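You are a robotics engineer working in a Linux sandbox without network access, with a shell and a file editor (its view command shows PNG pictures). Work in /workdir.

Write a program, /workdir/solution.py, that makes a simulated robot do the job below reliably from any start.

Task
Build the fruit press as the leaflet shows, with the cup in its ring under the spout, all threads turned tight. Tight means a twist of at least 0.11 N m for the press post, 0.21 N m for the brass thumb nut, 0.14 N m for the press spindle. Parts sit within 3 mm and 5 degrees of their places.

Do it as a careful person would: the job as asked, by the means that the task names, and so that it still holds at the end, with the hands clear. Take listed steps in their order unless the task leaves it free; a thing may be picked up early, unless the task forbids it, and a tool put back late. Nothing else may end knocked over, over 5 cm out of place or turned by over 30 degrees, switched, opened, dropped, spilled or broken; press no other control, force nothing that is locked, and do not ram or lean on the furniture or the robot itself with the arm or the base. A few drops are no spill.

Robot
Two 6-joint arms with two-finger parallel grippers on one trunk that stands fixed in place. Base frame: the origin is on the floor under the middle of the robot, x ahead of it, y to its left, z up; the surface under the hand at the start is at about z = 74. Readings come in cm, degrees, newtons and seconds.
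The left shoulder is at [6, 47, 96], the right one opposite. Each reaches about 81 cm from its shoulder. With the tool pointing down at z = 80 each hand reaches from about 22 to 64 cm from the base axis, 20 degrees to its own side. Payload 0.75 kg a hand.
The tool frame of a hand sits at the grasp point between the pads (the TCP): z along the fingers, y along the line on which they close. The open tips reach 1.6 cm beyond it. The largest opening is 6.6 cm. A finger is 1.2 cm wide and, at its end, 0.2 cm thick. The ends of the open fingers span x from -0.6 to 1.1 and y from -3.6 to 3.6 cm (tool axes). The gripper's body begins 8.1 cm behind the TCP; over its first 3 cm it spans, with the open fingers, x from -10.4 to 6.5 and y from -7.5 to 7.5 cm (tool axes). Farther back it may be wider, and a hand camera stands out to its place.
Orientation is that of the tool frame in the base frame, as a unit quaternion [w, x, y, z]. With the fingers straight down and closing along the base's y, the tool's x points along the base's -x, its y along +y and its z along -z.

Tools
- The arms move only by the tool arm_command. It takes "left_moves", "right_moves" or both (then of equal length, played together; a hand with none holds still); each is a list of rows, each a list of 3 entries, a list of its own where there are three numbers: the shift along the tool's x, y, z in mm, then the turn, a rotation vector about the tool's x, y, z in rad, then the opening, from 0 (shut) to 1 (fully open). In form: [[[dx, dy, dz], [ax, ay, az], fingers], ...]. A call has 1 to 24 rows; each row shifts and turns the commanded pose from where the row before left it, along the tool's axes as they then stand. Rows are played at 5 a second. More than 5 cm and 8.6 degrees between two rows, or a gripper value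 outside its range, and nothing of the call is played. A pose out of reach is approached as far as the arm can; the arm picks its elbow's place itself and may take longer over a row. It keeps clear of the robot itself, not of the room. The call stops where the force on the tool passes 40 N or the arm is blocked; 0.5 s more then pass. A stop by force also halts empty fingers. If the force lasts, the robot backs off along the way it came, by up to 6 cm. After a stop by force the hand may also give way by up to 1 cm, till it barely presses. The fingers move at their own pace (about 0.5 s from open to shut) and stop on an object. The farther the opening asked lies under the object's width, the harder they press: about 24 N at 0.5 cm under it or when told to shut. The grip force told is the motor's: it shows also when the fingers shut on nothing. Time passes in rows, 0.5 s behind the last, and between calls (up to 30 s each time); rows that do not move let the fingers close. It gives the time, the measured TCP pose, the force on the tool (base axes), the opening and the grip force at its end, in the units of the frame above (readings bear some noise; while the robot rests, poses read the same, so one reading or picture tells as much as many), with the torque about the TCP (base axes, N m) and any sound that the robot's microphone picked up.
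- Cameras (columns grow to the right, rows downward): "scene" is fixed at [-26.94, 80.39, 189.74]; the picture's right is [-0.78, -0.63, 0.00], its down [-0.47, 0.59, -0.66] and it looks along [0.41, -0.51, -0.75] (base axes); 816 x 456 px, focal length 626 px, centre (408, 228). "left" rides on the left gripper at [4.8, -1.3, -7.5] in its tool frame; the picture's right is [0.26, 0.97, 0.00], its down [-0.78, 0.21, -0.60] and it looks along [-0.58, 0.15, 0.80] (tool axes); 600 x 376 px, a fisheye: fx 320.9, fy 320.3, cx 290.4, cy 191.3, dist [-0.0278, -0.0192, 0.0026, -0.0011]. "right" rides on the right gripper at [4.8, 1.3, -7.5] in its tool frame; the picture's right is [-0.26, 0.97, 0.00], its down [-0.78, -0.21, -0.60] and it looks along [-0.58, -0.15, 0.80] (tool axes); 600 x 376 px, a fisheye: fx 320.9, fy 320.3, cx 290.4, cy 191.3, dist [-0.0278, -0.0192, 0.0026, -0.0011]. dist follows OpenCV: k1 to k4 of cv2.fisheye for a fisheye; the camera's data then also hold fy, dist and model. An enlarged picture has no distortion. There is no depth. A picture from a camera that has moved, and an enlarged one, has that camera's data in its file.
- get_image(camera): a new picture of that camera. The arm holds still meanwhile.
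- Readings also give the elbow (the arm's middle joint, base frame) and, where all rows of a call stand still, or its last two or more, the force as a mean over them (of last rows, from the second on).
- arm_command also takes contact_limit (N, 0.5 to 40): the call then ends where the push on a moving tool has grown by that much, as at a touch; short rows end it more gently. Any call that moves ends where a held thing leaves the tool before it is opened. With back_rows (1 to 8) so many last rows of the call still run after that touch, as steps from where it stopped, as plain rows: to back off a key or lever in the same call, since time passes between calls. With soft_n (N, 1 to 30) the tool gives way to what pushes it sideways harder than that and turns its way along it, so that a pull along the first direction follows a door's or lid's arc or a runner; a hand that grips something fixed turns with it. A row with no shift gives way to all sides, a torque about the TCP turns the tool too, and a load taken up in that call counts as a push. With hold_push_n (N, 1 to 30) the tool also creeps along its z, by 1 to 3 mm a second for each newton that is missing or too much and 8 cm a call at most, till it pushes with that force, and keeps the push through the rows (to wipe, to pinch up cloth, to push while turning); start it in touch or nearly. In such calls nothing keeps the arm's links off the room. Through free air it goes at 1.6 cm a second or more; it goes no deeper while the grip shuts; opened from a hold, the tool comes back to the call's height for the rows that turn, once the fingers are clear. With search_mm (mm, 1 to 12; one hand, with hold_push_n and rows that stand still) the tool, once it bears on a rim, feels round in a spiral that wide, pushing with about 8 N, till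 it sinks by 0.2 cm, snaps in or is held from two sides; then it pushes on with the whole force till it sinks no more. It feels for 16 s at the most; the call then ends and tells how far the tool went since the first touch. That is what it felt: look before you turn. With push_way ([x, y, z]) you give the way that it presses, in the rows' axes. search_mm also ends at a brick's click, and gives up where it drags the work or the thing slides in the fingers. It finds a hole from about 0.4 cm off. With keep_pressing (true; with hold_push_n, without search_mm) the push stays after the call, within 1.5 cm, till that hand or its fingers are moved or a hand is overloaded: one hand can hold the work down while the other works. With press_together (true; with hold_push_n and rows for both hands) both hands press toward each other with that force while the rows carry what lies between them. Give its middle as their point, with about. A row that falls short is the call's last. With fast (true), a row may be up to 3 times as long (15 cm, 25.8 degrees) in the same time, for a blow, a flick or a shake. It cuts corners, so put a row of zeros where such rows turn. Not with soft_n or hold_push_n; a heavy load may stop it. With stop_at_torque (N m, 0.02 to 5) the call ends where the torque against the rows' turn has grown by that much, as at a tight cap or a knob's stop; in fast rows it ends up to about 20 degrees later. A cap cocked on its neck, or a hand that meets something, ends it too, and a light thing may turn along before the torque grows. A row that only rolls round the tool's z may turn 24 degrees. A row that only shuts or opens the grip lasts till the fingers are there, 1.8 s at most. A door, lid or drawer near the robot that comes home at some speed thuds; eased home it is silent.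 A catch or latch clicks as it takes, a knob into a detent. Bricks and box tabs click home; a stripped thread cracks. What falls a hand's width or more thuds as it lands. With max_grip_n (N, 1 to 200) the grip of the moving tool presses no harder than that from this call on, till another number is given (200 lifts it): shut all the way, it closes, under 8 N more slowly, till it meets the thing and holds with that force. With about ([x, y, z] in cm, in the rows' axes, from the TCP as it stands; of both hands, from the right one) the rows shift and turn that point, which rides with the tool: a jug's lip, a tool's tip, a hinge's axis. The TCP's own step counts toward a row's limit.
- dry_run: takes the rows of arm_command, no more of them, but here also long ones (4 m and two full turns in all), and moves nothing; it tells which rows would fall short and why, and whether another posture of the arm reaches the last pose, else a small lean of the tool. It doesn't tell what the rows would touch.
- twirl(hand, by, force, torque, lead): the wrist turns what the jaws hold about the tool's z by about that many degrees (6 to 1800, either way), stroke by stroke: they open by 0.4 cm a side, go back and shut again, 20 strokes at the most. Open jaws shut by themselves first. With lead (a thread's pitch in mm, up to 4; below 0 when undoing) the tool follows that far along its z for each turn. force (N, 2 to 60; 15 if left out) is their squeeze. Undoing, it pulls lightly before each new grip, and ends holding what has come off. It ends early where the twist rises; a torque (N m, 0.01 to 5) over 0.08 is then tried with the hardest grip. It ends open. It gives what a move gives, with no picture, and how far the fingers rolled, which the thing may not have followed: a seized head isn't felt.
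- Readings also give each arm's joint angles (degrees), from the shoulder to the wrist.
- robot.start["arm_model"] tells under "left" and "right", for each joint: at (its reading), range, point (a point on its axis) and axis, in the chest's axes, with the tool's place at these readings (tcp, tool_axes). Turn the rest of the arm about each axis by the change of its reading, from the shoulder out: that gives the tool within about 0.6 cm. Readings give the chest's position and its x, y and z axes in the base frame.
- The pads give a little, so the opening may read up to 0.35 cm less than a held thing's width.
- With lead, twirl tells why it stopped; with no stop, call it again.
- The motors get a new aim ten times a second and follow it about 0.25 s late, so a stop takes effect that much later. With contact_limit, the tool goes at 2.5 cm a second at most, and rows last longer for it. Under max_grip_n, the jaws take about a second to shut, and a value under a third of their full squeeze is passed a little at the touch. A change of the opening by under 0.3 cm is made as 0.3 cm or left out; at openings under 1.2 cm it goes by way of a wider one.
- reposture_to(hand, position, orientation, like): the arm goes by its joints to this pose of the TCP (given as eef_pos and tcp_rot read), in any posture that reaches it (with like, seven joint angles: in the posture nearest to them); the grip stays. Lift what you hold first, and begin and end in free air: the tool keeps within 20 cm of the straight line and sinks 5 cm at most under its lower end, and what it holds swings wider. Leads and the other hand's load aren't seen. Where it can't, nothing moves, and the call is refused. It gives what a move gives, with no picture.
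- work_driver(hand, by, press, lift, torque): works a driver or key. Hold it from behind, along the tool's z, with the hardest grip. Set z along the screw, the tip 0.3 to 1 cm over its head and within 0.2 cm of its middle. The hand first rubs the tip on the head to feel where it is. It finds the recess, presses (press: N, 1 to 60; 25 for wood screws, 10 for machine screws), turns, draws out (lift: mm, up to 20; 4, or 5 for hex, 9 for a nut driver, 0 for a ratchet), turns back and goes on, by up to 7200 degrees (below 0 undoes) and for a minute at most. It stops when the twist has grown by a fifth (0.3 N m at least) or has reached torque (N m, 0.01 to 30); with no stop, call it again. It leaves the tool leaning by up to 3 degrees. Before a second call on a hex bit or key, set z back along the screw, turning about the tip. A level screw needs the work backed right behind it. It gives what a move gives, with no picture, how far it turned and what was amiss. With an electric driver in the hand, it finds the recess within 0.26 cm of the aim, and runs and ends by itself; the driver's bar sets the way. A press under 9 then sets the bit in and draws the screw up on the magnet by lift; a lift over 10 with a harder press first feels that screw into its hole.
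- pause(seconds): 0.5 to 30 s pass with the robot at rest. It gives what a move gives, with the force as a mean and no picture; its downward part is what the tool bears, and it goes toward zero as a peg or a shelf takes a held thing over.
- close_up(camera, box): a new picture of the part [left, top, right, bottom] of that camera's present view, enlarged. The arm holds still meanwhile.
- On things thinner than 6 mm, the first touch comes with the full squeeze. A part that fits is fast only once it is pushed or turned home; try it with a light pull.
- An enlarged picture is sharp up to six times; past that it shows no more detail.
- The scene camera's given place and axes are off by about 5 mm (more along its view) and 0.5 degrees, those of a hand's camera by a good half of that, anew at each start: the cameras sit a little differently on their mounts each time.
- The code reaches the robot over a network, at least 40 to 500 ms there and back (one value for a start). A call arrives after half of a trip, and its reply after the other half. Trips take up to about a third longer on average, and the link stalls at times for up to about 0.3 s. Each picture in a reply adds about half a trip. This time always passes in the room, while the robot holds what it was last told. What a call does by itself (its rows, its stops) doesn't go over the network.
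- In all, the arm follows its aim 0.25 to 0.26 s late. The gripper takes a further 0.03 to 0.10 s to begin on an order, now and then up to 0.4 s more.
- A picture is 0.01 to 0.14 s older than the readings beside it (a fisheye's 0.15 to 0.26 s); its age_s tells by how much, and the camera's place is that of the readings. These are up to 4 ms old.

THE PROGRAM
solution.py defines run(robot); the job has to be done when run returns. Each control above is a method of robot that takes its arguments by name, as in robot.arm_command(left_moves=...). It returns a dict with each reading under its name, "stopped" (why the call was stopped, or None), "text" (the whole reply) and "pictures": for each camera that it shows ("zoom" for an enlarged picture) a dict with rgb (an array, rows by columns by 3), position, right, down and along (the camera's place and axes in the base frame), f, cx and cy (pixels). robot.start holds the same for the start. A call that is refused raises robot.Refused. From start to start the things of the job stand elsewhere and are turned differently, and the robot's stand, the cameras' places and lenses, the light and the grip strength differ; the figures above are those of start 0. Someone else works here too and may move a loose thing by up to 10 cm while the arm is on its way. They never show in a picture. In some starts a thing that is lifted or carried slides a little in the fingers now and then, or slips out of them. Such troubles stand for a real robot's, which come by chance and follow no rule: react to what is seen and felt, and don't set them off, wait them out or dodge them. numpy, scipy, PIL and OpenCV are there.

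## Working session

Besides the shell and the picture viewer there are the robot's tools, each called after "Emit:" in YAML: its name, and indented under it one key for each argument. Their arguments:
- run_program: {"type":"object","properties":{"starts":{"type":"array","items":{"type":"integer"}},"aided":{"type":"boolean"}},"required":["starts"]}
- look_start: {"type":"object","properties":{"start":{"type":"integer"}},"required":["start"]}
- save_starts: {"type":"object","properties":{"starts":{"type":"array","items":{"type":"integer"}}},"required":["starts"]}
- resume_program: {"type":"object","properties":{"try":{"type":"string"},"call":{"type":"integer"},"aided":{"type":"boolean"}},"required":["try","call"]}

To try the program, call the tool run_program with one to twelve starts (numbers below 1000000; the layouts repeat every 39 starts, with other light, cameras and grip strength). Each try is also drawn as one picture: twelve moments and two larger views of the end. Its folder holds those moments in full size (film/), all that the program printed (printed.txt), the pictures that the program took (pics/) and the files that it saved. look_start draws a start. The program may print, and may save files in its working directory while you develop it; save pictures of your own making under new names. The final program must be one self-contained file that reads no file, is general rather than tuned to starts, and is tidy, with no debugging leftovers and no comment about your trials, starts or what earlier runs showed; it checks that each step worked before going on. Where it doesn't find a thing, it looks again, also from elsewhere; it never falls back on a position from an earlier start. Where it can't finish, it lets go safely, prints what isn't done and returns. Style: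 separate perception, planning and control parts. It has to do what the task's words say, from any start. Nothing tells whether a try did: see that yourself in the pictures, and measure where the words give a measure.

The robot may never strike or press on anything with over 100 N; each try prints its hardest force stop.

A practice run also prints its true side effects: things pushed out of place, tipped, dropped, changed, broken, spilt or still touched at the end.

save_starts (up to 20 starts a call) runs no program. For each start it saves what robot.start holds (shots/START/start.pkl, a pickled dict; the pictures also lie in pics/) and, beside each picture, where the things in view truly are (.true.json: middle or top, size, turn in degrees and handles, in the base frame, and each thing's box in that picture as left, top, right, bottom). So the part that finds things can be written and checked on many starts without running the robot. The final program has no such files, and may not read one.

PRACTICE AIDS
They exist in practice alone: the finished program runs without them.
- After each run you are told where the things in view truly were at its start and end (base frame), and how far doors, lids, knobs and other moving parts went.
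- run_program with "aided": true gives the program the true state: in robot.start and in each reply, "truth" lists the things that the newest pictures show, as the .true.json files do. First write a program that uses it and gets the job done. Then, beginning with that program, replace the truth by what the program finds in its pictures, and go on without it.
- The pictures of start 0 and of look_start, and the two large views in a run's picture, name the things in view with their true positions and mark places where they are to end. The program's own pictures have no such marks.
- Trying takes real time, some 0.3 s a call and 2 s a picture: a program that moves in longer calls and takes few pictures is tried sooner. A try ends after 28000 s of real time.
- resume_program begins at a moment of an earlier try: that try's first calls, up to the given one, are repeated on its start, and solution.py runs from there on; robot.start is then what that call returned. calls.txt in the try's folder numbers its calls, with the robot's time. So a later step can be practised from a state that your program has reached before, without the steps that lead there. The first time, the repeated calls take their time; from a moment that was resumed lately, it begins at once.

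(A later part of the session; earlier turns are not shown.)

```bash
cd /workdir; cat src/c_parts.py src/d_vision.py
```

```text
# ======================================================================================================================
# The parts, each in a frame at the middle of its underside
# ======================================================================================================================

TABLE, WALL_TOP = 74.0, 115.5


def rectangle(x, y):
    return np.array([(x[0], y[0]), (x[1], y[0]), (x[1], y[1]), (x[0], y[1])], float)


def polygon(apothem, count):
    angles = np.arange(count) * 2 * np.pi / count
    return np.c_[np.cos(angles), np.sin(angles)] * apothem / np.cos(np.pi / count)


def both(half):
    return -half, half


Grip = namedtuple("Grip", "tool width cost")
ALL_TILTS, TOP_TILTS = np.arange(-130, 131, 10), np.r_[-60:0:10, 0:66:5]


class Shape:
    """What a part is like: points on its edges, round sides, spots of colour, the solids that fill it and its grips.

    An edge's sign tells that it is brighter on its left (1) or right (-1); a key edge is level and easy to see."""

    def __init__(self, spacing, period=360):
        self.spacing, self.period = spacing, period
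        self.edges, self.rounds, self.spots, self.solids, self.grips = np.zeros((0, 8)), [], [], [], []
        self.symmetries, self.leans = turn("z", np.arange(0, 360, period or 10)), []

    def _add(self, points, ways, sign, key, frame):
        rows = np.c_[moved(frame, points), ways @ frame[:3, :3].T, np.tile([sign, key], (len(points), 1))]
        self.edges = np.vstack([self.edges, rows])

    def line(self, start, end, sign=0, key=False, frame=np.eye(4)):
        way = np.subtract(end, start)
        count = max(3, round(norm(way) / self.spacing))
        shares = (np.arange(count)[:, None] + 1) / (count + 1)
        self._add(start + way * shares, np.tile(way / norm(way), (count, 1)), sign, key, frame)

    def loop(self, corners, z, sign=0, key=False, frame=np.eye(4)):
        for start, end in zip(corners, np.roll(corners, -1, 0)):
            self.line((*start, z), (*end, z), sign, key, frame)

    def circle(self, radius, z, sign=0, key=False, frame=np.eye(4), span=180):
        count = max(10, round(radius * np.radians(2 * span) / self.spacing))
        angles = np.radians(span) * ((2 * np.arange(count) + 1) / count - 1)
        cos, sin = np.cos(angles), np.sin(angles)
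        self._add(np.c_[radius * cos, radius * sin, 0 * cos + z], np.c_[-sin, cos, 0 * cos], sign, key, frame)

    def box(self, x, y, z, key=False, frame=np.eye(4)):
        self.solids.append(block(x, y, z, frame))
        self.loop(rectangle(x, y), z[0], frame=frame)
        self.loop(rectangle(x, y), z[1], key=key, frame=frame)
        for corner in rectangle(x, y):
            self.line((*corner, z[0]), (*corner, z[1]), frame=frame)

    def side(self, radius, z, bore=0.0, frame=np.eye(4)):
        self.solids.append(tube(radius, z, bore, frame))
        self.rounds.append((frame, radius, np.linspace(*z, max(2, round(np.ptp(z) / self.spacing)) + 2)[1:-1]))

    def rod(self, radius, z, bore=0.0, key=False, frame=np.eye(4)):
        self.side(radius, z, bore, frame)
        self.circle(radius, z[0], frame=frame)
        self.circle(radius, z[1], key=key, frame=frame)
        if bore:
            self.circle(bore, z[1], key=key, frame=frame)

    def paint(self, colour, corners, z):
        self.spots += [(colour, np.array([*corner, z])) for corner in corners]

    def grip(self, width, place, bearings, tilts, depth, cost=0.0):
        """Grips across a width at a place, as far as the hand keeps clear of the rest of the part."""
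        tools = pinching(place, *grid(bearings, tilts), depth)
        balls = np.vstack([finger_balls(width + 0.6), body_balls("left"), body_balls("right")])
        rooms = [Solids(self.solids).clearance(moved(tools @ shift(z=-back), balls[:, :3]), balls[:, 3], 1) for back in (0, 1, 3)]
        self.grips += [Grip(tool, width, cost) for tool in tools[np.min(rooms, 0) > 0.18]]

    def joined(self, others):
        """This shape together with others, each given with its pose."""
        whole = Shape(self.spacing, self.period)
        for shape, frame in [(self, np.eye(4)), *others]:
            rows = np.c_[moved(frame, shape.edges[:, :3]), shape.edges[:, 3:6] @ frame[:3, :3].T, shape.edges[:, 6:]]
            whole.edges = np.vstack([whole.edges, rows])
            whole.rounds += [(frame @ inner, radius, heights) for inner, radius, heights in shape.rounds]
            whole.spots += [(colour, moved(frame, point)) for colour, point in shape.spots]
            whole.solids += placed(frame, shape.solids)
        return whole

    def corners(self):
        return np.vstack([corners_of(solid) for solid in self.solids])

    @property
    def middle(self):
        return (self.corners.min(0) + self.corners.max(0)) / 2

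    def outline(self, eye):
        """Points, directions and signs of all edges, with those that the round sides show to this eye."""
        rows = [self.edges[self.edges[:, 7] < 2, :7]]
        for frame, radius, heights in self.rounds:
            x, y, _ = moved(inv(frame), eye)
            for sign in (1, -1) if math.hypot(x, y) > radius else ():
                angle = math.atan2(y, x) + sign * math.acos(radius / math.hypot(x, y))
                points = np.c_[np.tile([radius * math.cos(angle), radius * math.sin(angle)], (len(heights), 1)), heights]
                rows.append(np.c_[moved(frame, points), np.tile([*frame[:3, 2], 0], (len(heights), 1))])
        rows = np.vstack(rows)
        return rows[:, :3], rows[:, 3:6], rows[:, 6]


BOARD_TOP, TRAY_FLOOR, LUG_TOP, SLOT_TOP, STUD_TOP = 1.2, 5.68, 6.9, 7.49, 8.1
SLOT_RADIUS, STUD_SPAN, RING_PLACE = 5.9, 10.8, -12.2
SLOT_BEARINGS = (54, 18, -18, -54, -90), (-126, -162, 162, 126, 90)
STAVE_HALF, STAVE_LENGTH = (0.5, 1.45), 9.8
POST_SHOULDER, POST_LENGTH, YOKE_HEIGHT, BUSH_TOP, BAR_HEIGHT = 11.2, 13.8, 1.55, 2.0, 7.75


def base_shape():
    shape = Shape(0.7)
    shape.circle(8.79, 6.99, key=True, span=165)
    shape.circle(8.38, 6.99, -1, span=165)
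    shape.circle(8.78, 4.98, span=165)
    shape.loop(polygon(6.84, 10), SLOT_TOP, 1, key=True)
    shape.loop(polygon(5.05, 10), SLOT_TOP, -1, key=True)
    shape.loop(polygon(5.05, 10), TRAY_FLOOR, 1)
    for bearing in sum(SLOT_BEARINGS, ()):
        shape.loop(rectangle((5.364, 6.433), both(1.495)), SLOT_TOP, -1, frame=turn("z", bearing))
        shape.solids.append(block((5.05, 6.84), both(1.9), (TRAY_FLOOR, SLOT_TOP), turn("z", bearing)))
    shape.loop(rectangle((-15.87, 9.89), both(13.4)), BOARD_TOP - 0.03, key=True)
    shape.circle(2.99, BOARD_TOP, -1, key=True, frame=shift(RING_PLACE))
    shape.circle(3.3, BOARD_TOP, 1, frame=shift(RING_PLACE))
    for side in (1, -1):
        for x in both(1.43):
            shape.line((x, side * 8.8, 6.85), (x, side * 12.32, 6.85), key=True)
            shape.line((x, side * 8.8, 5.17), (x, side * 12.32, 5.17))
        shape.line((-1.43, side * 12.32, 6.85), (1.43, side * 12.32, 6.85), key=True)
        shape.solids.append(block(both(1.43), (side * 8.4, side * 12.32), (5.17, 6.85)))
        shape.side(0.36, (LUG_TOP, STUD_TOP), frame=shift(y=side * STUD_SPAN))
        shape.circle(0.3, STUD_TOP, frame=shift(y=side * STUD_SPAN))
        for y in (1.33, 0.97):
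            shape.line((-8.8, side * y, 6.65), (-11.2, side * y, 6.65))
        for x in (-14.45, 8.46):
            shape.circle(0.41, BOARD_TOP + 0.1, frame=shift(x, side * 11.97))
        shape.paint("red", [(0, side * 9.5), (-10, side * 0.6)], LUG_TOP)
        shape.paint("wood", [(-14, side * 9), (-9, side * 11), (-14, side * 5), (7, side * 11)], BOARD_TOP)
    shape.solids += [tube(8.79, (5.0, 6.99), 8.38), tube(8.79, (5.0, TRAY_FLOOR)), tube(6.5, (BOARD_TOP, 5.0)),
                     block((-11.2, -8.6), both(1.33), (5.0, 6.65)), block((-15.87, 9.89), both(13.4), (0, BOARD_TOP - 0.03))]
    shape.paint("red", [*polygon(7.4, 12), *polygon(3, 4)], SLOT_TOP)
    return shape


def stave_shape():
    shape, (x, y) = Shape(0.6, 180), STAVE_HALF
    shape.solids.append(block(both(x), both(y), (0.1, STAVE_LENGTH - 0.1)))
    for z in (0.15, STAVE_LENGTH - 0.15):
        shape.loop(rectangle(both(x), both(y)), z)
    shape.loop(rectangle(both(x - 0.15), both(y - 0.15)), STAVE_LENGTH, key=True)
    for corner in rectangle(both(x), both(y)):
        shape.line((*corner, 0.15), (*corner, STAVE_LENGTH - 0.15))
    shape.paint("wood", [(0, 0)], STAVE_LENGTH)
    for aside in (-0.5, 0, 0.5):
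        shape.grip(2 * x, (0, aside, STAVE_LENGTH - 1.1), [90], TOP_TILTS, 0.8, abs(aside) / 2)
    shape.grip(2 * y, (0, 0, STAVE_LENGTH - 1.0), [0], TOP_TILTS, 0.7, 0.5)
    shape.grip(2 * y, (0, 0, STAVE_LENGTH - 0.45), [0], TOP_TILTS, 0.3, 1.0)
    shape.grip(2 * y, (0, 0, STAVE_LENGTH - 3.0), [0], ALL_TILTS, 0.3, 1.5)
    shape.grip(2 * x, (0, 0, STAVE_LENGTH - 3.0), [90], ALL_TILTS, 0.8, 1.0)
    upside_down = shift(z=STAVE_LENGTH) @ turn("x", 180)
    shape.symmetries = np.concatenate([shape.symmetries, upside_down @ shape.symmetries])
    return shape


def stave_rack_shape():
    shape = Shape(0.7, 180)
    shape.box(both(10.76), both(5.3), (0, 2.58), key=True)
    shape.paint("wood", [(x, y) for x in (-10, -6.3, -2.1, 2.1, 6.3, 10) for y in (-4.5, 0, 4.5)], 2.58)
    return shape


def ram_shape():
    shape = Shape(0.5, 0)
    shape.rod(4.88, (0, 1.3), key=True)
    shape.side(1.39, (1.3, 10.6))
    shape.circle(1.39, 1.3)
    shape.side(1.5, (10.6, 11.2))
    shape.circle(1.5, 10.6)
    shape.circle(1.42, 11.2, key=True)
    shape.paint("wood", polygon(3.6, 8), 1.3)
    shape.paint("plain", polygon(0.4, 3), 11.2)
    shape.grip(2.9, (0, 0, 10.3), [0], TOP_TILTS, 0.8)
    shape.grip(2.8, (0, 0, 6.5), [0], ALL_TILTS, 0.7, 0.5)
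    return shape


def cup_shape():
    shape = Shape(0.4, 0)
    shape.side(2.68, (0, 3.1), 2.5)
    shape.circle(2.68, 0.05)
    shape.rod(2.78, (3.11, 3.4), 2.5, key=True)
    shape.solids.append(tube(2.68, (0, 0.2)))
    shape.paint("plain", polygon(1.5, 6), 3.4)
    shape.grip(5.45, (0, 0, 2.5), [0], TOP_TILTS, 0.6)
    return shape


def hoop_shape():
    shape = Shape(0.6, 180)
    shape.side(7.09, (0, 1.6), 6.75)
    shape.solids.append(tube(7.09, (1.3, 1.6), 5.56))
    shape.circle(7.09, 0)
    shape.circle(7.09, 1.6, key=True)
    shape.circle(5.56, 1.6, key=True)
    for side in (1, -1):
        shape.box(both(1.15), sorted((side * 7.0, side * 8.8)), (0.35, 1.55), key=True)
        shape.paint("dark", [(x, side * y) for x in both(0.5) for y in (7.6, 8.3)], 1.6)
    shape.paint("dark", polygon(6.1, 12), 1.6)
    shape.paint("light", [*polygon(3, 4), *polygon(9, 6)], 1.6)
    for bearing in range(-72, 73, 36):
        shape.grip(1.53, moved(turn("z", bearing), (6.32, 0, 1.0)), [bearing + 90], TOP_TILTS, 0.5)
    return shape


def yoke_shape():
    shape = Shape(0.6, 180)
    shape.box(both(12.4), both(1.5), (0, YOKE_HEIGHT), key=True)
    shape.rod(1.4, (YOKE_HEIGHT, BUSH_TOP), 0.75, key=True)
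    for side in (1, -1):
        shape.circle(0.44, YOKE_HEIGHT, -1, frame=shift(side * STUD_SPAN))
        shape.paint("red", [(side * x, y) for x in (3, 6, 9, 11.8) for y in both(0.8)], YOKE_HEIGHT)
    for x in (-4.5, -2.5, 0, 2.5, 4.5):
        shape.grip(3.0, (x, 0, 0.9), [0], TOP_TILTS, 0.5, abs(x) / 2.5)
    shape.leans = [shift(z=1.05) @ turn("x", lean) @ shift(z=-0.9) for lean in both(10)]
    return shape


def post_rack_shape():
    shape = Shape(0.6, 180)
    shape.box(both(12.9), both(2.8), (0, 2.8), key=True)
    shape.paint("wood", [(x, y) for x in (-12.1, -8.3, -2.5, 2.5, 8.3, 12.1) for y in both(1.9)], 2.8)
    return shape


def post_shape():
    shape = Shape(0.5, 0)
    shape.rod(0.9, (0, POST_SHOULDER))
    shape.side(0.38, (POST_SHOULDER, POST_LENGTH - 0.1))
    shape.circle(0.3, POST_LENGTH)
    shape.grip(1.8, (0, 0, 10.3), [0], ALL_TILTS, 0.6)
    shape.grip(1.8, (0, 0, 6.0), [0], ALL_TILTS, 0.6, 0.3)
    return shape


def nut_shape():
    shape = Shape(0.35, 0)
    shape.rod(0.92, (0, 0.4))
    shape.side(1.5, (0.45, 1.45), 0.44)
    shape.circle(1.41, 1.5, key=True)
    shape.circle(0.44, 1.5, key=True)
    shape.paint("wood", polygon(0.8, 3), 1.5)
    shape.grip(3.0, (0, 0, 1.05), [0], TOP_TILTS, 0.5)
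    return shape


LYING = shift(-5, 0, 0.7) @ turn("y", 85) @ turn("z", 90)


def spindle_shape():
    shape = Shape(0.4, 180)
    shape.side(0.68, (0, 6.6))
    shape.circle(0.6, 0)
    shape.rod(1.3, (6.6, 8.65))
    shape.circle(1.1, 8.8)
    for side in (1, -1):
        shape.side(0.5, (1.3, 4.15), frame=shift(z=BAR_HEIGHT) @ turn("y", side * 90))
        shape.circle(0.4, 4.2, frame=shift(z=BAR_HEIGHT) @ turn("y", side * 90))
    shape.grip(2.6, (0, 0, BAR_HEIGHT), np.arange(-30, 31, 15), TOP_TILTS, 0.6)
    shape.grip(1.4, (0, 0, 4.2), np.arange(0, 180, 30), ALL_TILTS, 0.45, 1.0)
    return shape


def lying_spindle_shape():
    shape = Shape(0.4).joined([(spindle_shape(), LYING)])
    for side in (1, -1):
        shape.line((side * 0.68, 0, 0), (side * 0.68, 0, 6.6), key=2, frame=LYING)
        shape.line((side * 1.3, 0, 6.6), (side * 1.3, 0, 8.8), key=2, frame=LYING)
        for z in (BAR_HEIGHT - 0.5, BAR_HEIGHT + 0.5):
            shape.line((side * 1.3, 0, z), (side * 4.2, 0, z), key=2, frame=LYING)
    shape.spots += [("dark", moved(LYING, (x, 0, z))) for x in both(0.5) for z in (7.2, 8.2)]
    shape.spots += [("plain", moved(LYING, point)) for point in ((0, 0, 1), (0, 0, 4), (3, 0, 7.7), (-3, 0, 7.7))]
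    return shape


def leaflet_shape():
    shape, lean = Shape(1.5), turn("y", 30)
    shape.solids += [block((0, 0.3), both(21), (0, 29.7), lean), block((6, 17), both(21), (0, 10))]
    for z in (0, 29.7):
        shape.line((0, -21, z), (0, 21, z), key=True, frame=lean)
    for y in both(21):
        shape.line((0, y, 0), (0, y, 29.7), frame=lean)
    for z in (0.8, 28.9):
        shape.spots += [("paper", moved(lean, (0, y, z))) for y in (-20.3, -15, -10, -5, 0, 20.3)]
    shape.spots += [("paper", moved(lean, (0, y, 15))) for y in both(20.4)]
    return shape


def room_solids(press):
    """The bench, the robot's own platform and the low walls that stand to the left of the press and behind it."""
    x, y = press[:2, 3]
    return [block((-50, 200), both(200), (0, TABLE)), block((-30, 17.4), both(63), (0, 83.6)),
            block((-100, 200), (y + 65.5, y + 78), (0, WALL_TOP)), block((x + 53, x + 66), both(200), (0, WALL_TOP))]


BASE, STAVE, STAVE_RACK, RAM, CUP = base_shape(), stave_shape(), stave_rack_shape(), ram_shape(), cup_shape()
HOOP, YOKE, POST_RACK, POST, NUT = hoop_shape(), yoke_shape(), post_rack_shape(), post_shape(), nut_shape()
SPINDLE, LYING_SPINDLE, LEAFLET = spindle_shape(), lying_spindle_shape(), leaflet_shape()
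SPINDLE_SEAT = shift(z=0.8)
STAVE_SEATS = [shift(4.2 * i, 2.8 * j, 0.8) for j in (1, -1) for i in range(-2, 3)]
POST_SEATS = [shift(10.5 * side, 0, 2.8) for side in (1, -1)]
NUT_SEATS = [shift(5.6 * side, 0, 2.8) for side in (1, -1)]



# Where a part is to go in the press: the poses at which it may be let go and their costs, the height at which it
< truncated lines 327-399 >
...red - blue, 0.04, 0.1) * above(blue, -0.6, -0.4)}
        return {name: (255 * share).astype(np.uint8) for name, share in shares.items()}

    def profiles(self, pixels, normals, signs, steps):
        """Along the normal of each pixel: how steeply the light changes, and the contrast where that peaks."""
        profile = 0
        for aside in (-1.5, 0, 1.5):
            at = (pixels + aside * normals[:, ::-1] * [1, -1])[:, None] + normals[:, None] * steps[:, None]
            profile = profile + cv2.remap(self.light, at.astype(np.float32), None, cv2.INTER_LINEAR,
                                          borderMode=cv2.BORDER_REPLICATE) / 3
        slope = np.gradient(profile, steps[1] - steps[0], axis=1)
        strength = np.where(signs[:, None] * slope[..., 0] < 0, 0, norm(slope, axis=2))
        peak = np.zeros(strength.shape, bool)
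        peak[:, 1:-1] = (strength[:, 1:-1] >= strength[:, 2:]) & (strength[:, 1:-1] >= strength[:, :-2])
        return strength, peak * strength / np.sqrt(profile.mean(2) + 0.02) * 64

    def edges_across(self, pixels, normals, signs, reach):
        """For each pixel the offset along its normal to the likeliest edge within reach, and that edge's contrast."""
        steps = np.arange(-reach - 0.5, reach + 0.51, 0.5)
        strength, contrast = self.profiles(pixels, normals, signs, steps)
        best = (np.sqrt(contrast) * np.exp(-0.8 * (steps / reach) ** 2)).argmax(1).clip(1, len(steps) - 2)
        before, at, after = (strength[np.arange(len(pixels)), best + k] for k in (-1, 0, 1))
        offsets = steps[best] + (0.25 * (before - after) / np.minimum(before - 2 * at + after, -1e-6)).clip(-0.5, 0.5)
        return offsets, contrast[np.arange(len(pixels)), best]


def sureness(contrast):
    return ((contrast - 2) / 6).clip(0, 1)


def projected(pictures, shape, frame):
    """The visible edges of a posed shape: for each picture their pixels, normals and signs, and for all of them
    how they move along their normals with a twist of the shape."""
    outlines, rates = [], [np.zeros((0, 6))]
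    for picture in pictures:
        view = inv(picture.camera) @ frame
        points, ways, signs = shape.outline(inv(view)[:3, 3])
        shown = picture.shows(frame, points, shape.solids)
        if shown.any():
            points, local = points[shown], moved(view, points[shown])
            pixels = picture.pixels(local)
            along = picture.pixels(local + 0.01 * ways[shown] @ view[:3, :3].T) - pixels
            normals = along[:, ::-1] * [1, -1] / (norm(along, axis=1, keepdims=True) + 1e-12)
            pull = np.c_[normals, -(normals * local[:, :2]).sum(1) / local[:, 2]] * picture.focal / local[:, 2:] @ view[:3, :3]
            outlines.append((picture, pixels, normals, signs[shown]))
            rates.append(np.c_[pull, np.cross(points, pull)])
    return outlines, np.vstack(rates)


def likely_twists(pictures, shape, guess, doubt, count):
    """Draws twists of a guessed pose from their covariance and breeds those that put most edges on the pictures'."""
    outlines, rates = projected(pictures, shape, guess)
    if len(rates) < 8:
        return [np.zeros(6)]
    scatter = math.sqrt(np.einsum("ni,ij,nj->n", rates, doubt, rates).mean())
    reach, random = int(min(150, 4 * scatter + 6)), np.random.default_rng(0)
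    merit = np.vstack([np.sqrt(sureness(picture.profiles(*outline, np.arange(-reach, reach + 1.0))[1]))
                       for picture, *outline in outlines]).astype(np.float32)
    chosen = random.permutation(len(rates))[:220]
    rates, merit = rates[chosen], merit[chosen]
    prior, metric = inv(doubt), rates.T @ rates / len(rates)
    twists = np.vstack([np.zeros(6), 1.3 * random.multivariate_normal(np.zeros(6), doubt, 3000)])
    for blur in np.geomspace(max(2.0, scatter / 3.5), 1.5, 4):
        soft = np.max([np.roll(merit, k, 1) * (1 - (k / (1.8 * blur)) ** 2) for k in range(-int(1.8 * blur), int(1.8 * blur) + 1)], 0)
        soft -= 0.7 * soft.mean(1, keepdims=True)
        columns = (twists @ rates.T + reach + 0.5).astype(int).clip(0, 2 * reach)
        scores = soft[np.arange(len(rates)), columns].mean(1) - np.einsum("ni,ij,nj->n", twists, prior, twists) / 250
        best = twists[np.argsort(-scores)[:60]]
        steps = random.multivariate_normal(np.zeros(6), inv(4 * prior + 10 * metric / blur ** 2), (24, len(best)))
        twists = np.vstack([best, *(best + steps)])
    distinct = [best[0]]
    for twist in best:
        if len(distinct) < count and all((twist - other) @ metric @ (twist - other) > 6 for other in distinct):
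            distinct.append(twist)
    return distinct


def refine(pictures, shape, guess, prior, frame):
    """Moves a shape from a pose that is nearly right till its edges lie on the pictures'."""
    for reach in (6, 4.5, 3.5, 2.5, 2):
        outlines, rates = projected(pictures, shape, frame)
        if not outlines:
            return Fit(frame, np.zeros((6, 6)), 0.0, 0)
        offsets, contrast = np.hstack([picture.edges_across(*outline, reach) for picture, *outline in outlines])
        twist, known = np.zeros(6), to_twist(inv(guess) @ frame)
        for width in (0.7, 0.45, 0.3):
            trust = sureness(contrast) / (1 + ((offsets - rates @ twist) / (width * reach)) ** 2) ** 2 / (0.45 * reach) ** 2
            information = rates.T @ (rates * trust[:, None])
            twist = np.linalg.solve(information + prior, rates.T @ (trust * offsets) - prior @ known)
        frame = frame @ from_twist(twist)
    agreeing = np.sqrt(sureness(contrast)) * np.exp(-0.5 * ((offsets - rates @ twist) / 0.8) ** 2)
    return Fit(frame, information, agreeing.mean(), len(offsets))


def fit_shape(pictures, shape, guess, doubt):
    """The pose in which a shape agrees best with some pictures, given a guess and the covariance of its twist."""
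    prior = inv(doubt)

    def merit(fit):
        twist = to_twist(inv(guess) @ fit.pose)
        return fit.support - twist @ prior @ twist / 250

    fits = []
    for twist in likely_twists(pictures, shape, guess, doubt, 3):
        if not fits or max(fit.support for fit in fits) < 0.8:
            fits.append(refine(pictures, shape, guess, prior, guess @ from_twist(twist)))
    return max(fits, key=merit)


def colour_support(pictures, shape, frame):
    """The share of a posed shape's visible spots that have their colour."""
    points, shares = np.array([point for _, point in shape.spots]), []
    for picture in pictures:
        pixels = picture.pixels(moved(inv(picture.camera) @ frame, points)).round().astype(int)
        shares += [picture.colours[colour][y, x] / 255 for (colour, _), (x, y), shown
                   in zip(shape.spots, pixels, picture.shows(frame, points)) if shown]
    return np.mean(shares) if shares else 0.0


def likely_places(picture, shape, area, yaws=None, level=TABLE, cell=0.3, count=4):
    """Poses at which an upright shape may stand in the area (middle, half sizes), judged by key edges and colours.

    The picture is laid flat at each height that matters, so that moving the shape only shifts its pattern."""
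    keys = shape.edges[shape.edges[:, 7] > 0]
    keys = keys[np.linspace(0, len(keys) - 1, min(len(keys), 110)).astype(int)]
    spots = np.array([point for _, point in shape.spots])
    border = int(norm(np.vstack([keys[:, :2], spots[:, :2]]), axis=1).max() / cell) + 2
    middle, half = np.asarray(area[0][:2]), (np.ones(2) * area[1] / cell).astype(int)
    x, y = np.meshgrid(*(middle[i] + cell * np.arange(-half[i] - border, half[i] + border + 1) for i in (0, 1)))
    soft = cv2.GaussianBlur(picture.rgb, (0, 0), max(0.5, 0.45 * cell * picture.focal / norm(picture.camera[:3, 3] - [*middle, level])))
    layers = {}

    def layer(z):
        if z not in layers:
            at = picture.pixels(moved(inv(picture.camera), np.stack([x, y, 0 * x + level + z], -1))).astype(np.float32)
            hidden = cv2.dilate(cv2.remap(picture.covered, at, None, cv2.INTER_NEAREST, borderValue=1), np.ones((3, 3)))
            flat = cv2.remap(soft, at, None, cv2.INTER_LINEAR).astype(np.float32)
            slopes = cv2.Sobel(flat, -1, 1, 0) / 8, cv2.Sobel(flat, -1, 0, 1) / 8
            across = [np.abs(slopes[1] * math.cos(a) - slopes[0] * math.sin(a)).max(2) for a in np.arange(8) * np.pi / 8]
            maps = {k: cv2.GaussianBlur((across[k] - across[k - 4]) / (across[k] + across[k - 4] + 4), (0, 0), 0.6)
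                    for k in range(8)}
            maps.update({name: cv2.remap(picture.colours[name], at, None, cv2.INTER_LINEAR) / np.float32(255) - 0.7
                         for name in {name for name, _ in shape.spots}})
            layers[z] = {name: np.where(hidden, np.float32(0), values) for name, values in maps.items()}
        return layers[z]

    yaws = (np.arange(0, shape.period, 4.0) if shape.period else [0.0]) if yaws is None else yaws
    scores = np.zeros((len(yaws), 2 * half[1] + 1, 2 * half[0] + 1), np.float32)
    for score, yaw in zip(scores, yaws):
        ways = np.round((np.degrees(np.arctan2(keys[:, 4], keys[:, 3])) + yaw) / 22.5).astype(int) % 8
        for points, names in ((keys[:, :3], ways), (spots, [name for name, _ in shape.spots])):
            total = np.zeros_like(score)
            for (u, v), z, name in zip(np.round(moved(turn("z", yaw), points)[:, :2] / cell).astype(int) + border,
                                       np.round(points[:, 2] * 2) / 2, names):
                total += layer(z)[name][v:v + score.shape[0], u:u + score.shape[1]]
            score += total / len(points)
    best, turned, places = scores.max(0), scores.argmax(0), []
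    for _ in range(count):
        v, u = np.unravel_index(best.argmax(), best.shape)
        if best[v, u] > 0:
            places.append((best[v, u], standing(*(middle + cell * ([u, v] - half)), level, yaws[turned[v, u]])))
        cv2.circle(best, (int(u), int(v)), int(1.5 / cell), -1.0, -1)
    return places


def fisheye_slopes(lens, pixels):
    """The directions, as slopes against the camera's axis, in which pixels of a hand's camera look."""
    plain = (pixels - [lens["cx"], lens["cy"]]) / [lens["f"], lens["fy"]]
    bent = angle = norm(plain, axis=-1, keepdims=True) + 1e-9
    for _ in range(6):
        angle = bent / np.polyval([*lens["dist"][::-1], 1], angle ** 2)
    return plain / bent * np.tan(angle)


class Zoom:
    """Chooses the box of a hand's camera whose enlargement, the square round its corners, holds a given field."""

    def __init__(self, lens):
        height, width = lens["rgb"].shape[:2]
        columns = [span for span in itertools.combinations(range(0, width + 1, 20), 2) if span[1] - span[0] >= 80]
        rows = [span for span in itertools.combinations(range(0, height + 1, 25), 2) if span[1] - span[0] >= 50]
        self.boxes = np.array([(left, top, right, bottom) for left, right in columns for top, bottom in rows])
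        slopes = fisheye_slopes(lens, self.boxes[:, [[0, 1], [2, 1], [0, 3], [2, 3]]])
        self.middles, self.halves = (slopes.min(1) + slopes.max(1)) / 2, np.ptp(slopes, axis=1).max(1) / 2

    def box_for(self, points, margin):
        slopes = (points[:, :2] / points[:, 2:].clip(0.3)).clip(-2, 2)
        needed = np.maximum(self.middles - slopes.min(0), slopes.max(0) - self.middles).max(1) + margin
        return self.boxes[(self.halves + 8 * (needed - self.halves).clip(0)).argmin()].tolist()


Sighting = namedtuple("Sighting", "hand joints press whitening")


class Calibration:
    """Where the press stands, and by how much both arms are off their drawing.

    All of it is solved together from the poses in which the hands' cameras have seen the press."""

    DOUBT = np.r_[12, 12, 0.03, 2, np.tile([1.2, 0.6, 0.6, 3.5, 2, 3.5, 0.3, 0.3, 0.6, 0.005, 0.005, 0.005,
                                            0.25, 0.3, 0.2, 0.005, 0.005, 0.002], 2)]
    OWN = {"left": slice(4, 22), "right": slice(22, 40)}
    SLACK = spread(0.05, 0.1)

    def __init__(self, mounts):
        self.chains, self.sightings = {hand: Chain(hand, mount) for hand, mount in mounts.items()}, []
        self.expected = np.r_[48, 5, TABLE, np.zeros(37)]
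        self.values, self.covariance = self.expected.copy(), np.diag(self.DOUBT ** 2)

    @property
    def press(self):
        return standing(*self.values[:4])

    def expect(self, place, within):
        self.values[:2] = self.expected[:2] = place
        self.covariance[[0, 1], [0, 1]] = within ** 2

    def _misses(self, hand, joints, seen):
        """How far off the press is expected from where a camera sees it, and how that changes with each value."""
        chain, own = Chain(hand, self.chains[hand].stated_mount), self.OWN[hand]

        def miss(values):
            return to_twist(inv(chain.adjust(values[own]).camera(joints) @ seen) @ standing(*values[:4]))

        at, steps = miss(self.values), np.diag(1e-4 * self.DOUBT)
        rates = np.zeros(at.shape + self.values.shape)
        for k in np.r_[0:4, own]:
            rates[..., k] = (miss(self.values + steps[k]) - at) / steps[k, k]
        return at, rates

    def doubt(self, hand, joints):
        """The covariance of the press's pose, as a hand's camera will see it at these joint readings."""
        seen = inv(self.chains[hand].camera(joints)) @ self.press
        rates, carry = self._misses(hand, joints, seen)[1], adjoint(inv(seen))
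        return rates @ self.covariance @ rates.T + carry @ self.SLACK @ carry.T

    def add(self, hand, joints, seen, information):
        """Takes in a sighting, in place of those from much the same posture."""
        carry = adjoint(inv(seen))
        noise = inv(information / 4 + inv(spread(10, 30))) + carry @ self.SLACK @ carry.T
        self.sightings = [s for s in self.sightings if s.hand != hand or np.abs(s.joints - joints).max() > 3]
        self.sightings.append(Sighting(hand, joints, seen, np.linalg.cholesky(inv(noise)).T))
        groups = [(hand, *(np.array([s[k] for s in self.sightings if s.hand == hand]) for k in (1, 2, 3)))
                  for hand in sorted({s.hand for s in self.sightings})]
        for softness in (np.inf, 8.0, 4.0):
            misses = [(whitening, *self._misses(hand, joints, seen)) for hand, joints, seen, whitening in groups]
            at = np.vstack([np.einsum("nij,nj->ni", whitening, miss) for whitening, miss, _ in misses])
            rates = np.vstack([whitening @ rates for whitening, _, rates in misses])
            trust = 1 / (1 + (at ** 2).sum(1) / softness ** 2)
            self.covariance = inv(np.einsum("n,nij,nik->jk", trust, rates, rates) + np.diag(self.DOUBT ** -2.0))
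            self.values = self.values - self.covariance @ (np.einsum("n,nij,ni->j", trust, rates, at)
                                                           + (self.values - self.expected) / self.DOUBT ** 2)
        for hand, chain in self.chains.items():
            chain.adjust(self.values[self.OWN[hand]])
```

```bash
cd /workdir; sed -n 322,345p src/c_parts.py; sed -n 1,62p src/d_vision.py; cat src/e_scene.py
```

```text
NUT_SEATS = [shift(5.6 * side, 0, 2.8) for side in (1, -1)]



# Where a part is to go in the press: the poses at which it may be let go and their costs, the height at which it
# first meets the press, and the shift from there to where it hovers.
Target = namedtuple("Target", "name seats costs mouth hover")
STAVE_TOP, YOKE_LEVEL = TRAY_FLOOR + STAVE_LENGTH, LUG_TOP + POST_SHOULDER
ABOVE = np.array([0, 0, 1.0])


def stave_target(bearing):
    seat = turn("z", bearing) @ shift(SLOT_RADIUS, 0, TRAY_FLOOR)
    return Target(f"stave at {bearing} degrees", [seat, shift(z=1.15) @ seat], [0, 0.5], SLOT_TOP, ABOVE)


HOOP_TARGET = Target("hoop", [shift(z=STAVE_TOP - 1.3)], [0], STAVE_TOP, ABOVE)
RAM_TARGET = Target("ram", [shift(z=TRAY_FLOOR)], [0], STAVE_TOP + 0.3, ABOVE)
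YOKE_TARGET = Target("yoke", [standing(0, 0, YOKE_LEVEL, 90)], [0], LUG_TOP + POST_LENGTH, ABOVE)
CUP_TARGET = Target("cup", [shift(RING_PLACE, 0, BOARD_TOP)], [0], BOARD_TOP, np.array([-5, 0, 0.8]))

# ======================================================================================================================
# Perception: from pictures to poses
# ======================================================================================================================

Fit = namedtuple("Fit", "pose information support seen")


class Picture:
    """A pinhole picture, the pose of its camera, and what is known to stand in the way."""

    def __init__(self, data):
        self.rgb = data["rgb"]
        self.stated = pose(data["position"], squared_up(np.stack([data["right"], data["down"], data["along"]], 1)))
        self.camera = self.stated
        self.focal, self.centre = data["f"], np.array([data["cx"], data["cy"]]) - 0.5
        self.size = np.array(self.rgb.shape[1::-1])
        self.covered = np.zeros(self.rgb.shape[:2], np.uint8)
        self.hiders = []
        self.light = cv2.GaussianBlur((self.rgb / np.float32(128)) ** np.float32(2.2), (0, 0), 0.8)

    def pixels(self, points):
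        """Where points that are given in the camera's frame lie in the picture."""
        return points[..., :2] / points[..., 2:].clip(0.3) * self.focal + self.centre

    def cover(self, corners, margin):
        """Marks the hull of some points, given in the camera's frame, as hiding what lies behind it."""
        hull = cv2.convexHull(self.pixels(corners).clip(-2e4, 2e4).astype(np.int32))
        cv2.fillConvexPoly(self.covered, hull, 1)
        cv2.polylines(self.covered, [hull], True, 1, 2 * max(1, round(margin)))

    def shows(self, frame, points, solids=()):
        """Which points of a part with this pose and these solids can be seen."""
        local = moved(inv(self.camera) @ frame, points)
        pixels = self.pixels(local)
        shown = (local[:, 2] > 1) & (pixels > 4).all(1) & (pixels < self.size - 5).all(1)
        shown[shown] = self.covered[pixels[shown, 1].astype(int), pixels[shown, 0].astype(int)] == 0
        obstacles = placed(frame, solids) + self.hiders
        if obstacles and shown.any():
            shown[shown] = ~Solids(obstacles).hide(self.camera[:3, 3], moved(frame, points[shown]))
        return shown

    def colours(self):
        """How well each pixel passes for each colour that the parts have, from 0 to 255."""
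        rgb = cv2.GaussianBlur(self.rgb, (0, 0), 1.0).astype(np.float32) + 4
        ratios = np.log(rgb[..., :2] / rgb[..., 1:])
        grey = (np.abs(ratios).max(2) < 0.2) & (rgb[..., 1] > 70) & (self.covered == 0)
        bench = np.median(rgb[grey], 0) if grey.sum() > 500 else np.full(3, 130.0)
        red, green, blue = np.moveaxis(np.log(rgb / bench), 2, 0)

        def above(value, low, high):
            return ((value - low) / (high - low)).clip(0, 1).astype(np.float32)

        warm, reddish = above(red - blue, 0.2, 0.4), above(red - 3 * green + 2 * blue, 0.1, 0.4)
        bright = above(np.maximum(red, green), -0.65, -0.4)
        shares = {"red": warm * reddish, "wood": warm * (1 - reddish), "plain": 1 - warm, "light": bright,
                  "dark": (1 - warm) * (1 - bright), "paper": above(red - blue, 0.04, 0.1) * above(blue, -0.6, -0.4)}
        return {name: (255 * share).astype(np.uint8) for name, share in shares.items()}

    def profiles(self, pixels, normals, signs, steps):
        """Along the normal of each pixel: how steeply the light changes, and the contrast where that peaks."""
        profile = 0
# ======================================================================================================================
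# Perception: what is where
# ======================================================================================================================

class Part:
    """A thing of the job: its pose on the bench or in the press, or else its pose in the tool that holds it."""

    def __init__(self, name, shape):
        self.name, self.shape = name, shape
        self.pose = self.in_tool = self.rack = self.seat = self.grip_width = None

    @property
    def solids(self):
        return [] if self.pose is None else placed(self.pose, self.shape.solids)


class World:
    """All that is known about the bench."""

    def __init__(self, calibration):
        self.calibration = calibration
        self.base = Part("base", BASE)
        self.stave_rack, self.post_rack = Part("stave rack", STAVE_RACK), Part("post rack", POST_RACK)
        self.staves = self._racked("stave", STAVE, self.stave_rack, STAVE_SEATS)
        self.posts = self._racked("post", POST, self.post_rack, POST_SEATS)
        self.nuts = self._racked("nut", NUT, self.post_rack, NUT_SEATS)
        self.hoop, self.ram, self.yoke = Part("hoop", HOOP), Part("ram", RAM), Part("yoke", YOKE)
        self.spindle, self.cup, self.leaflet = Part("spindle", SPINDLE), Part("cup", CUP), Part("leaflet", LEAFLET)
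        self.loose = [self.stave_rack, self.post_rack, self.hoop, self.ram, self.yoke, self.cup, self.leaflet, self.spindle]
        self.parts = [self.base, *self.loose, *self.staves, *self.posts, *self.nuts]
        self.surveyed = False

    @staticmethod
    def _racked(name, shape, rack, seats):
        parts = [Part(f"{name} {k + 1}", shape) for k in range(len(seats))]
        for part, seat in zip(parts, seats):
            part.rack, part.seat = rack, seat
        return parts

    @property
    def press(self):
        return self.calibration.press

    def contents(self, rack):
        return [part for part in self.parts if part.rack is rack]

    def shape_of(self, part):
        """A part's shape with whatever stands in it."""
        return part.shape.joined([(inner.shape, inner.seat) for inner in self.contents(part)])

    def put(self, part, frame):
        part.pose = frame
        for inner in self.contents(part):
            inner.pose = None if frame is None else frame @ inner.seat

    def build_in(self, part, seat):
        part.rack, part.seat, part.pose = self.base, seat, self.press @ seat

    def part_solids(self, without=()):
        self.put(self.base, self.press)
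        return [solid for part in self.parts if part not in without for solid in part.solids]

    def obstacles(self, without=()):
        """Everything that an arm has to keep off; before the survey that is all the room the parts might fill."""
        x, y = self.press[:2, 3]
        solids = room_solids(self.press) + self.part_solids(without)
        if not self.surveyed:
            solids.append(block((0, 200), both(200), (0, TABLE + 17)))
        if self.leaflet.pose is None:
            solids.append(block((x + 17, 200), (y - 60, y + 5), (0, TABLE + 27)))
        return solids


Finding = namedtuple("Finding", "pose support")
UPRIGHT = spread([0.6, 0.6, 0.12], [0.3, 0.3, 3])


def footprint(picture, bench):
    """The middle and half sizes of the piece of the bench (lowest and highest corner) that a picture shows."""
    cells = np.stack([*grid(*(np.arange(bench[0][i], bench[1][i] + 1, 2.0) for i in (0, 1))), ], 1)
    cells = cells[picture.shows(np.eye(4), np.c_[cells, np.full(len(cells), TABLE + 2)])]
    return ((cells.min(0) + cells.max(0)) / 2, np.ptp(cells, axis=0) / 2 + 3) if len(cells) > 20 else None


def find_shape(pictures, shape, bench, levels=(TABLE,), doubt=UPRIGHT, yaws=None, hints=()):
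    """The pose on a piece of the bench at which a shape agrees best with some pictures, or None."""
    leads = []
    for picture in pictures:
        area = footprint(picture, bench)
        for level in levels if area else ():
            leads += likely_places(picture, shape, area, yaws, level, count=2)
    tried, findings = [], []
    for guess in [*hints, *(lead[1] for lead in sorted(leads, key=lambda lead: -lead[0]))]:
        if len(tried) < 5 and all(norm(guess[:3, 3] - other[:3, 3]) > 0.8 for other in tried):
            tried.append(guess)
            fit = fit_shape(pictures, shape, guess, doubt)
            if fit.seen >= 25:
                findings.append(Finding(fit.pose, fit.support * min(1, 0.15 + colour_support(pictures, shape, fit.pose))))
    return max(findings, key=lambda finding: finding.support, default=None)


class Eyes:
    """Takes pictures with the hands' cameras and keeps the calibration and the world up to date with them."""

    def __init__(self, robot, world, arms):
        self.robot, self.world, self.arms, self.calibration = robot, world, arms, world.calibration
        self.zoom = Zoom(robot.start["pictures"]["left"])

    def _aim(self, picture, without=()):
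        """Gives a picture its camera's true pose and all that may hide something from it, but for some parts."""
        hand, without = picture.hand, [inner for part in without for inner in (part, *self.world.contents(part))]
        picture.camera = self.arms[hand].chain.camera(picture.joints) if picture.anchored is None else self.world.press @ picture.anchored
        picture.hiders = picture.robot_solids + room_solids(self.world.press)[1:2] + self.world.part_solids(without)
        picture.hiders += [solid for part, solids in picture.loads if part not in without for solid in solids]
        return picture

    def photograph(self, hand, points, margin=0.04, without=()):
        """An enlarged picture that holds some points."""
        arm, mount = self.arms[hand], self.arms[hand].chain.mount
        box = self.zoom.box_for(moved(inv(arm.tool @ mount), points), margin)
        picture = Picture(self.robot.close_up(camera=hand, box=box)["pictures"]["zoom"])
        picture.hand, picture.joints, picture.anchored = hand, arm.joints, None
        for sign in (1, -1):
            picture.cover(moved(inv(mount), finger_corners(arm.width, sign, (1.7, -4.4, -5.6))), 0.012 * picture.focal)
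        picture.robot_solids = [solid for other in self.arms.values() if other is not arm
                                for solid in other.solids]
        picture.loads = [(other.load, other.load_solids) for other in self.arms.values() if other.load]
        return self._aim(picture, without)

    def overview(self, reply):
        """Finds the press roughly in the picture of the scene camera. Tells whether that worked."""
        picture = Picture(reply["pictures"]["scene"])
        for arm in self.arms.values():
            for solid in arm.solids:
                picture.cover(moved(inv(picture.camera), corners_of(solid)), 1)
        found = find_shape([picture], BASE, ((25, -25), (72, 35)), doubt=spread([1, 1, 0.3], [0.4, 0.4, 3]),
                           yaws=np.arange(-20, 21, 4.0))
        if found and found.support > 0.55:
            self.calibration.expect(found.pose[:2, 3], 2.0)
        return bool(found and found.support > 0.55)

    def sight_press(self, hand):
        """Looks at the press and calibrates with it. Tells whether it was seen."""
        calibration, arm = self.calibration, self.arms[hand]
        doubt = calibration.doubt(hand, arm.joints)
        off = math.sqrt(np.trace(doubt[:3, :3])) + 10 * math.sqrt(np.trace(doubt[3:, 3:]))
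        corners = [corners_of(solid) for solid in BASE.solids if off > 0.3 or solid[0][2, 3] > 2]
        picture = self.photograph(hand, moved(calibration.press, np.vstack(corners)), 0.02 + min(0.3, off / 50), [self.world.base])
        fit = fit_shape([picture], BASE, calibration.press, 2 * doubt)
        if fit.support < 0.7 and off > 0.25:
            area, yaws = (calibration.press[:3, 3], min(30, 3 + 2 * off)), yaw_of(calibration.press) + np.arange(-9, 10, 3.0)
            leads = [lead for lift in (-3, -1.5, 0, 1.5, 3) for lead in likely_places(picture, BASE, area, yaws, TABLE + lift, 0.4, 2)]
            fits = [fit_shape([picture], BASE, guess, spread(1, 3)) for _, guess in sorted(leads, key=lambda lead: -lead[0])[:3]]
            fit = max([fit, *fits], key=lambda fit: fit.support * (fit.seen >= 60))
        note("press", hand, off=off, support=fit.support, seen=fit.seen, err=to_twist(inv(calibration.press) @ fit.pose) * [1, 1, 1, 57, 57, 57], show=(picture, BASE, fit.pose), quiet=off < 0.3 and fit.support > 0.7)
        if fit.seen < 60 or fit.support < (0.7 if off > 0.25 else 0.55):
            return False
        calibration.add(hand, arm.joints, inv(picture.camera) @ fit.pose, fit.information)
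        return True

    def at_press(self, hand, points):
        """A close picture of some points by the press, its camera anchored to the press as it shows there."""
        world, picture = self.world, self.photograph(hand, points, 0.15, [self.world.base])
        shape, doubt = world.shape_of(world.base), self.calibration.doubt(hand, picture.joints)
        fit = fit_shape([picture], shape, world.press, 3 * doubt)
        note("anchor", hand, support=fit.support, seen=fit.seen, err=to_twist(inv(world.press) @ fit.pose) * [1, 1, 1, 57, 57, 57], show=(picture, shape, fit.pose))
        if fit.seen >= 40 and fit.support > 0.45:
            seen = inv(picture.camera) @ fit.pose
            if fit.support > 0.6:
                self.calibration.add(hand, picture.joints, seen, fit.information)
            picture.anchored = inv(seen)
        return picture

    def measure(self, part, pictures, guess, doubt):
        """The pose of a part that is about where it is guessed to be, or None."""
        pictures = [self._aim(picture, [part]) for picture in pictures]
        fit = fit_shape(pictures, part.shape, guess, doubt)
        for picture in pictures:
            note("measure", part.name, picture.hand, support=fit.support, seen=fit.seen, err=to_twist(inv(guess) @ fit.pose) * [1, 1, 1, 57, 57, 57], show=(picture, part.shape, fit.pose))
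        return fit.pose if fit.seen >= 12 and fit.support > 0.45 else None

    def measure_load(self, arm, pictures):
        """Measures how a hand holds its load. Tells whether the load was seen."""
        guess, pads = arm.load_pose, arm.tool @ shift(PAD_MIDDLE, 0, 1.0)
        seen = self.measure(arm.load, pictures, guess, spread_about(guess, pads, [0.25, 0.1, 0.25], [1.2, 3, 1.2]))
        if seen is not None:
            arm.load.in_tool = inv(arm.tool) @ seen
        return seen is not None

    def locate(self, hand, part):
        """Looks closely at a part, and at the rack that it stands in. Tells whether it is still about there."""
        world = self.world
        picture = self.photograph(hand, moved(part.pose, part.shape.corners), 0.25 if part.rack else 0.1)
        for seen, shifts, degrees in [(part.rack, [0.6, 0.6, 0.12], [0.3, 0.3, 3]), (part, [0.1, 0.1, 0.05], [1.5, 1.5, 2])] \
                if part.rack else [(part, [0.6, 0.6, 0.12], [1, 1, 3])]:
            shape, doubt = world.shape_of(seen), spread_about(seen.pose, pose(moved(seen.pose, seen.shape.middle)), shifts, degrees)
            fit = fit_shape([self._aim(picture, [seen])], shape, seen.pose, doubt)
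            note("locate", seen.name, support=fit.support, seen=fit.seen, err=to_twist(inv(seen.pose) @ fit.pose) * [1, 1, 1, 57, 57, 57], show=(picture, shape, fit.pose))
            if fit.seen < 12 or fit.support < 0.45:
                return False
            world.put(seen, fit.pose)
        return True

    def scan(self, hand):
        """A wide picture of what lies beyond the fingers."""
        return self.photograph(hand, moved(self.arms[hand].chain.camera(self.arms[hand].joints), [(-0.65, -1.1, 1), (0.65, 0.2, 1)]), 0)

    def search(self, part, pictures, near=None):
        """Looks for a loose part in some pictures: all over the bench, or near a place. Tells whether it was found."""
        world, middle = self.world, self.world.press[:2, 3]
        bench = (middle - [23, 63], middle + [40, 63]) if near is None else (near[:2] - 14, near[:2] + 14)
        for picture in pictures:
            self._aim(picture, [part])
        if part is world.spindle:
            found = self._spindle(pictures, bench)
        else:
            yaws = np.arange(-40, 41, 2.0) if part is world.leaflet else None
            found = find_shape(pictures, world.shape_of(part), bench, yaws=yaws)
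        note("search", part.name, support=found and found.support, at=found and found.pose[:3, 3], yaw=found and yaw_of(found.pose), lean=found and lean_of(found.pose))
        if found and found.support > 0.5:
            world.put(part, found.pose)
        return bool(found and found.support > 0.5)

    def _spindle(self, pictures, bench):
        """The spindle stands in the post rack or lies about."""
        findings = []
        if self.world.post_rack.pose is not None:
            upright = self.world.post_rack.pose @ SPINDLE_SEAT
            findings += [fit_shape(pictures, SPINDLE, upright @ turn("z", yaw), spread(0.15, [2, 2, 10]))
                         for yaw in range(0, 180, 15)]
        lying = find_shape(pictures, LYING_SPINDLE, bench, (TABLE, TABLE + BOARD_TOP), spread([0.6, 0.6, 0.5], [10, 6, 4]))
        findings = [Finding(fit.pose, fit.support) for fit in findings if fit.seen >= 25]
        findings += [Finding(lying.pose @ LYING, lying.support)] if lying else []
        return max(findings, key=lambda finding: finding.support, default=None)
```

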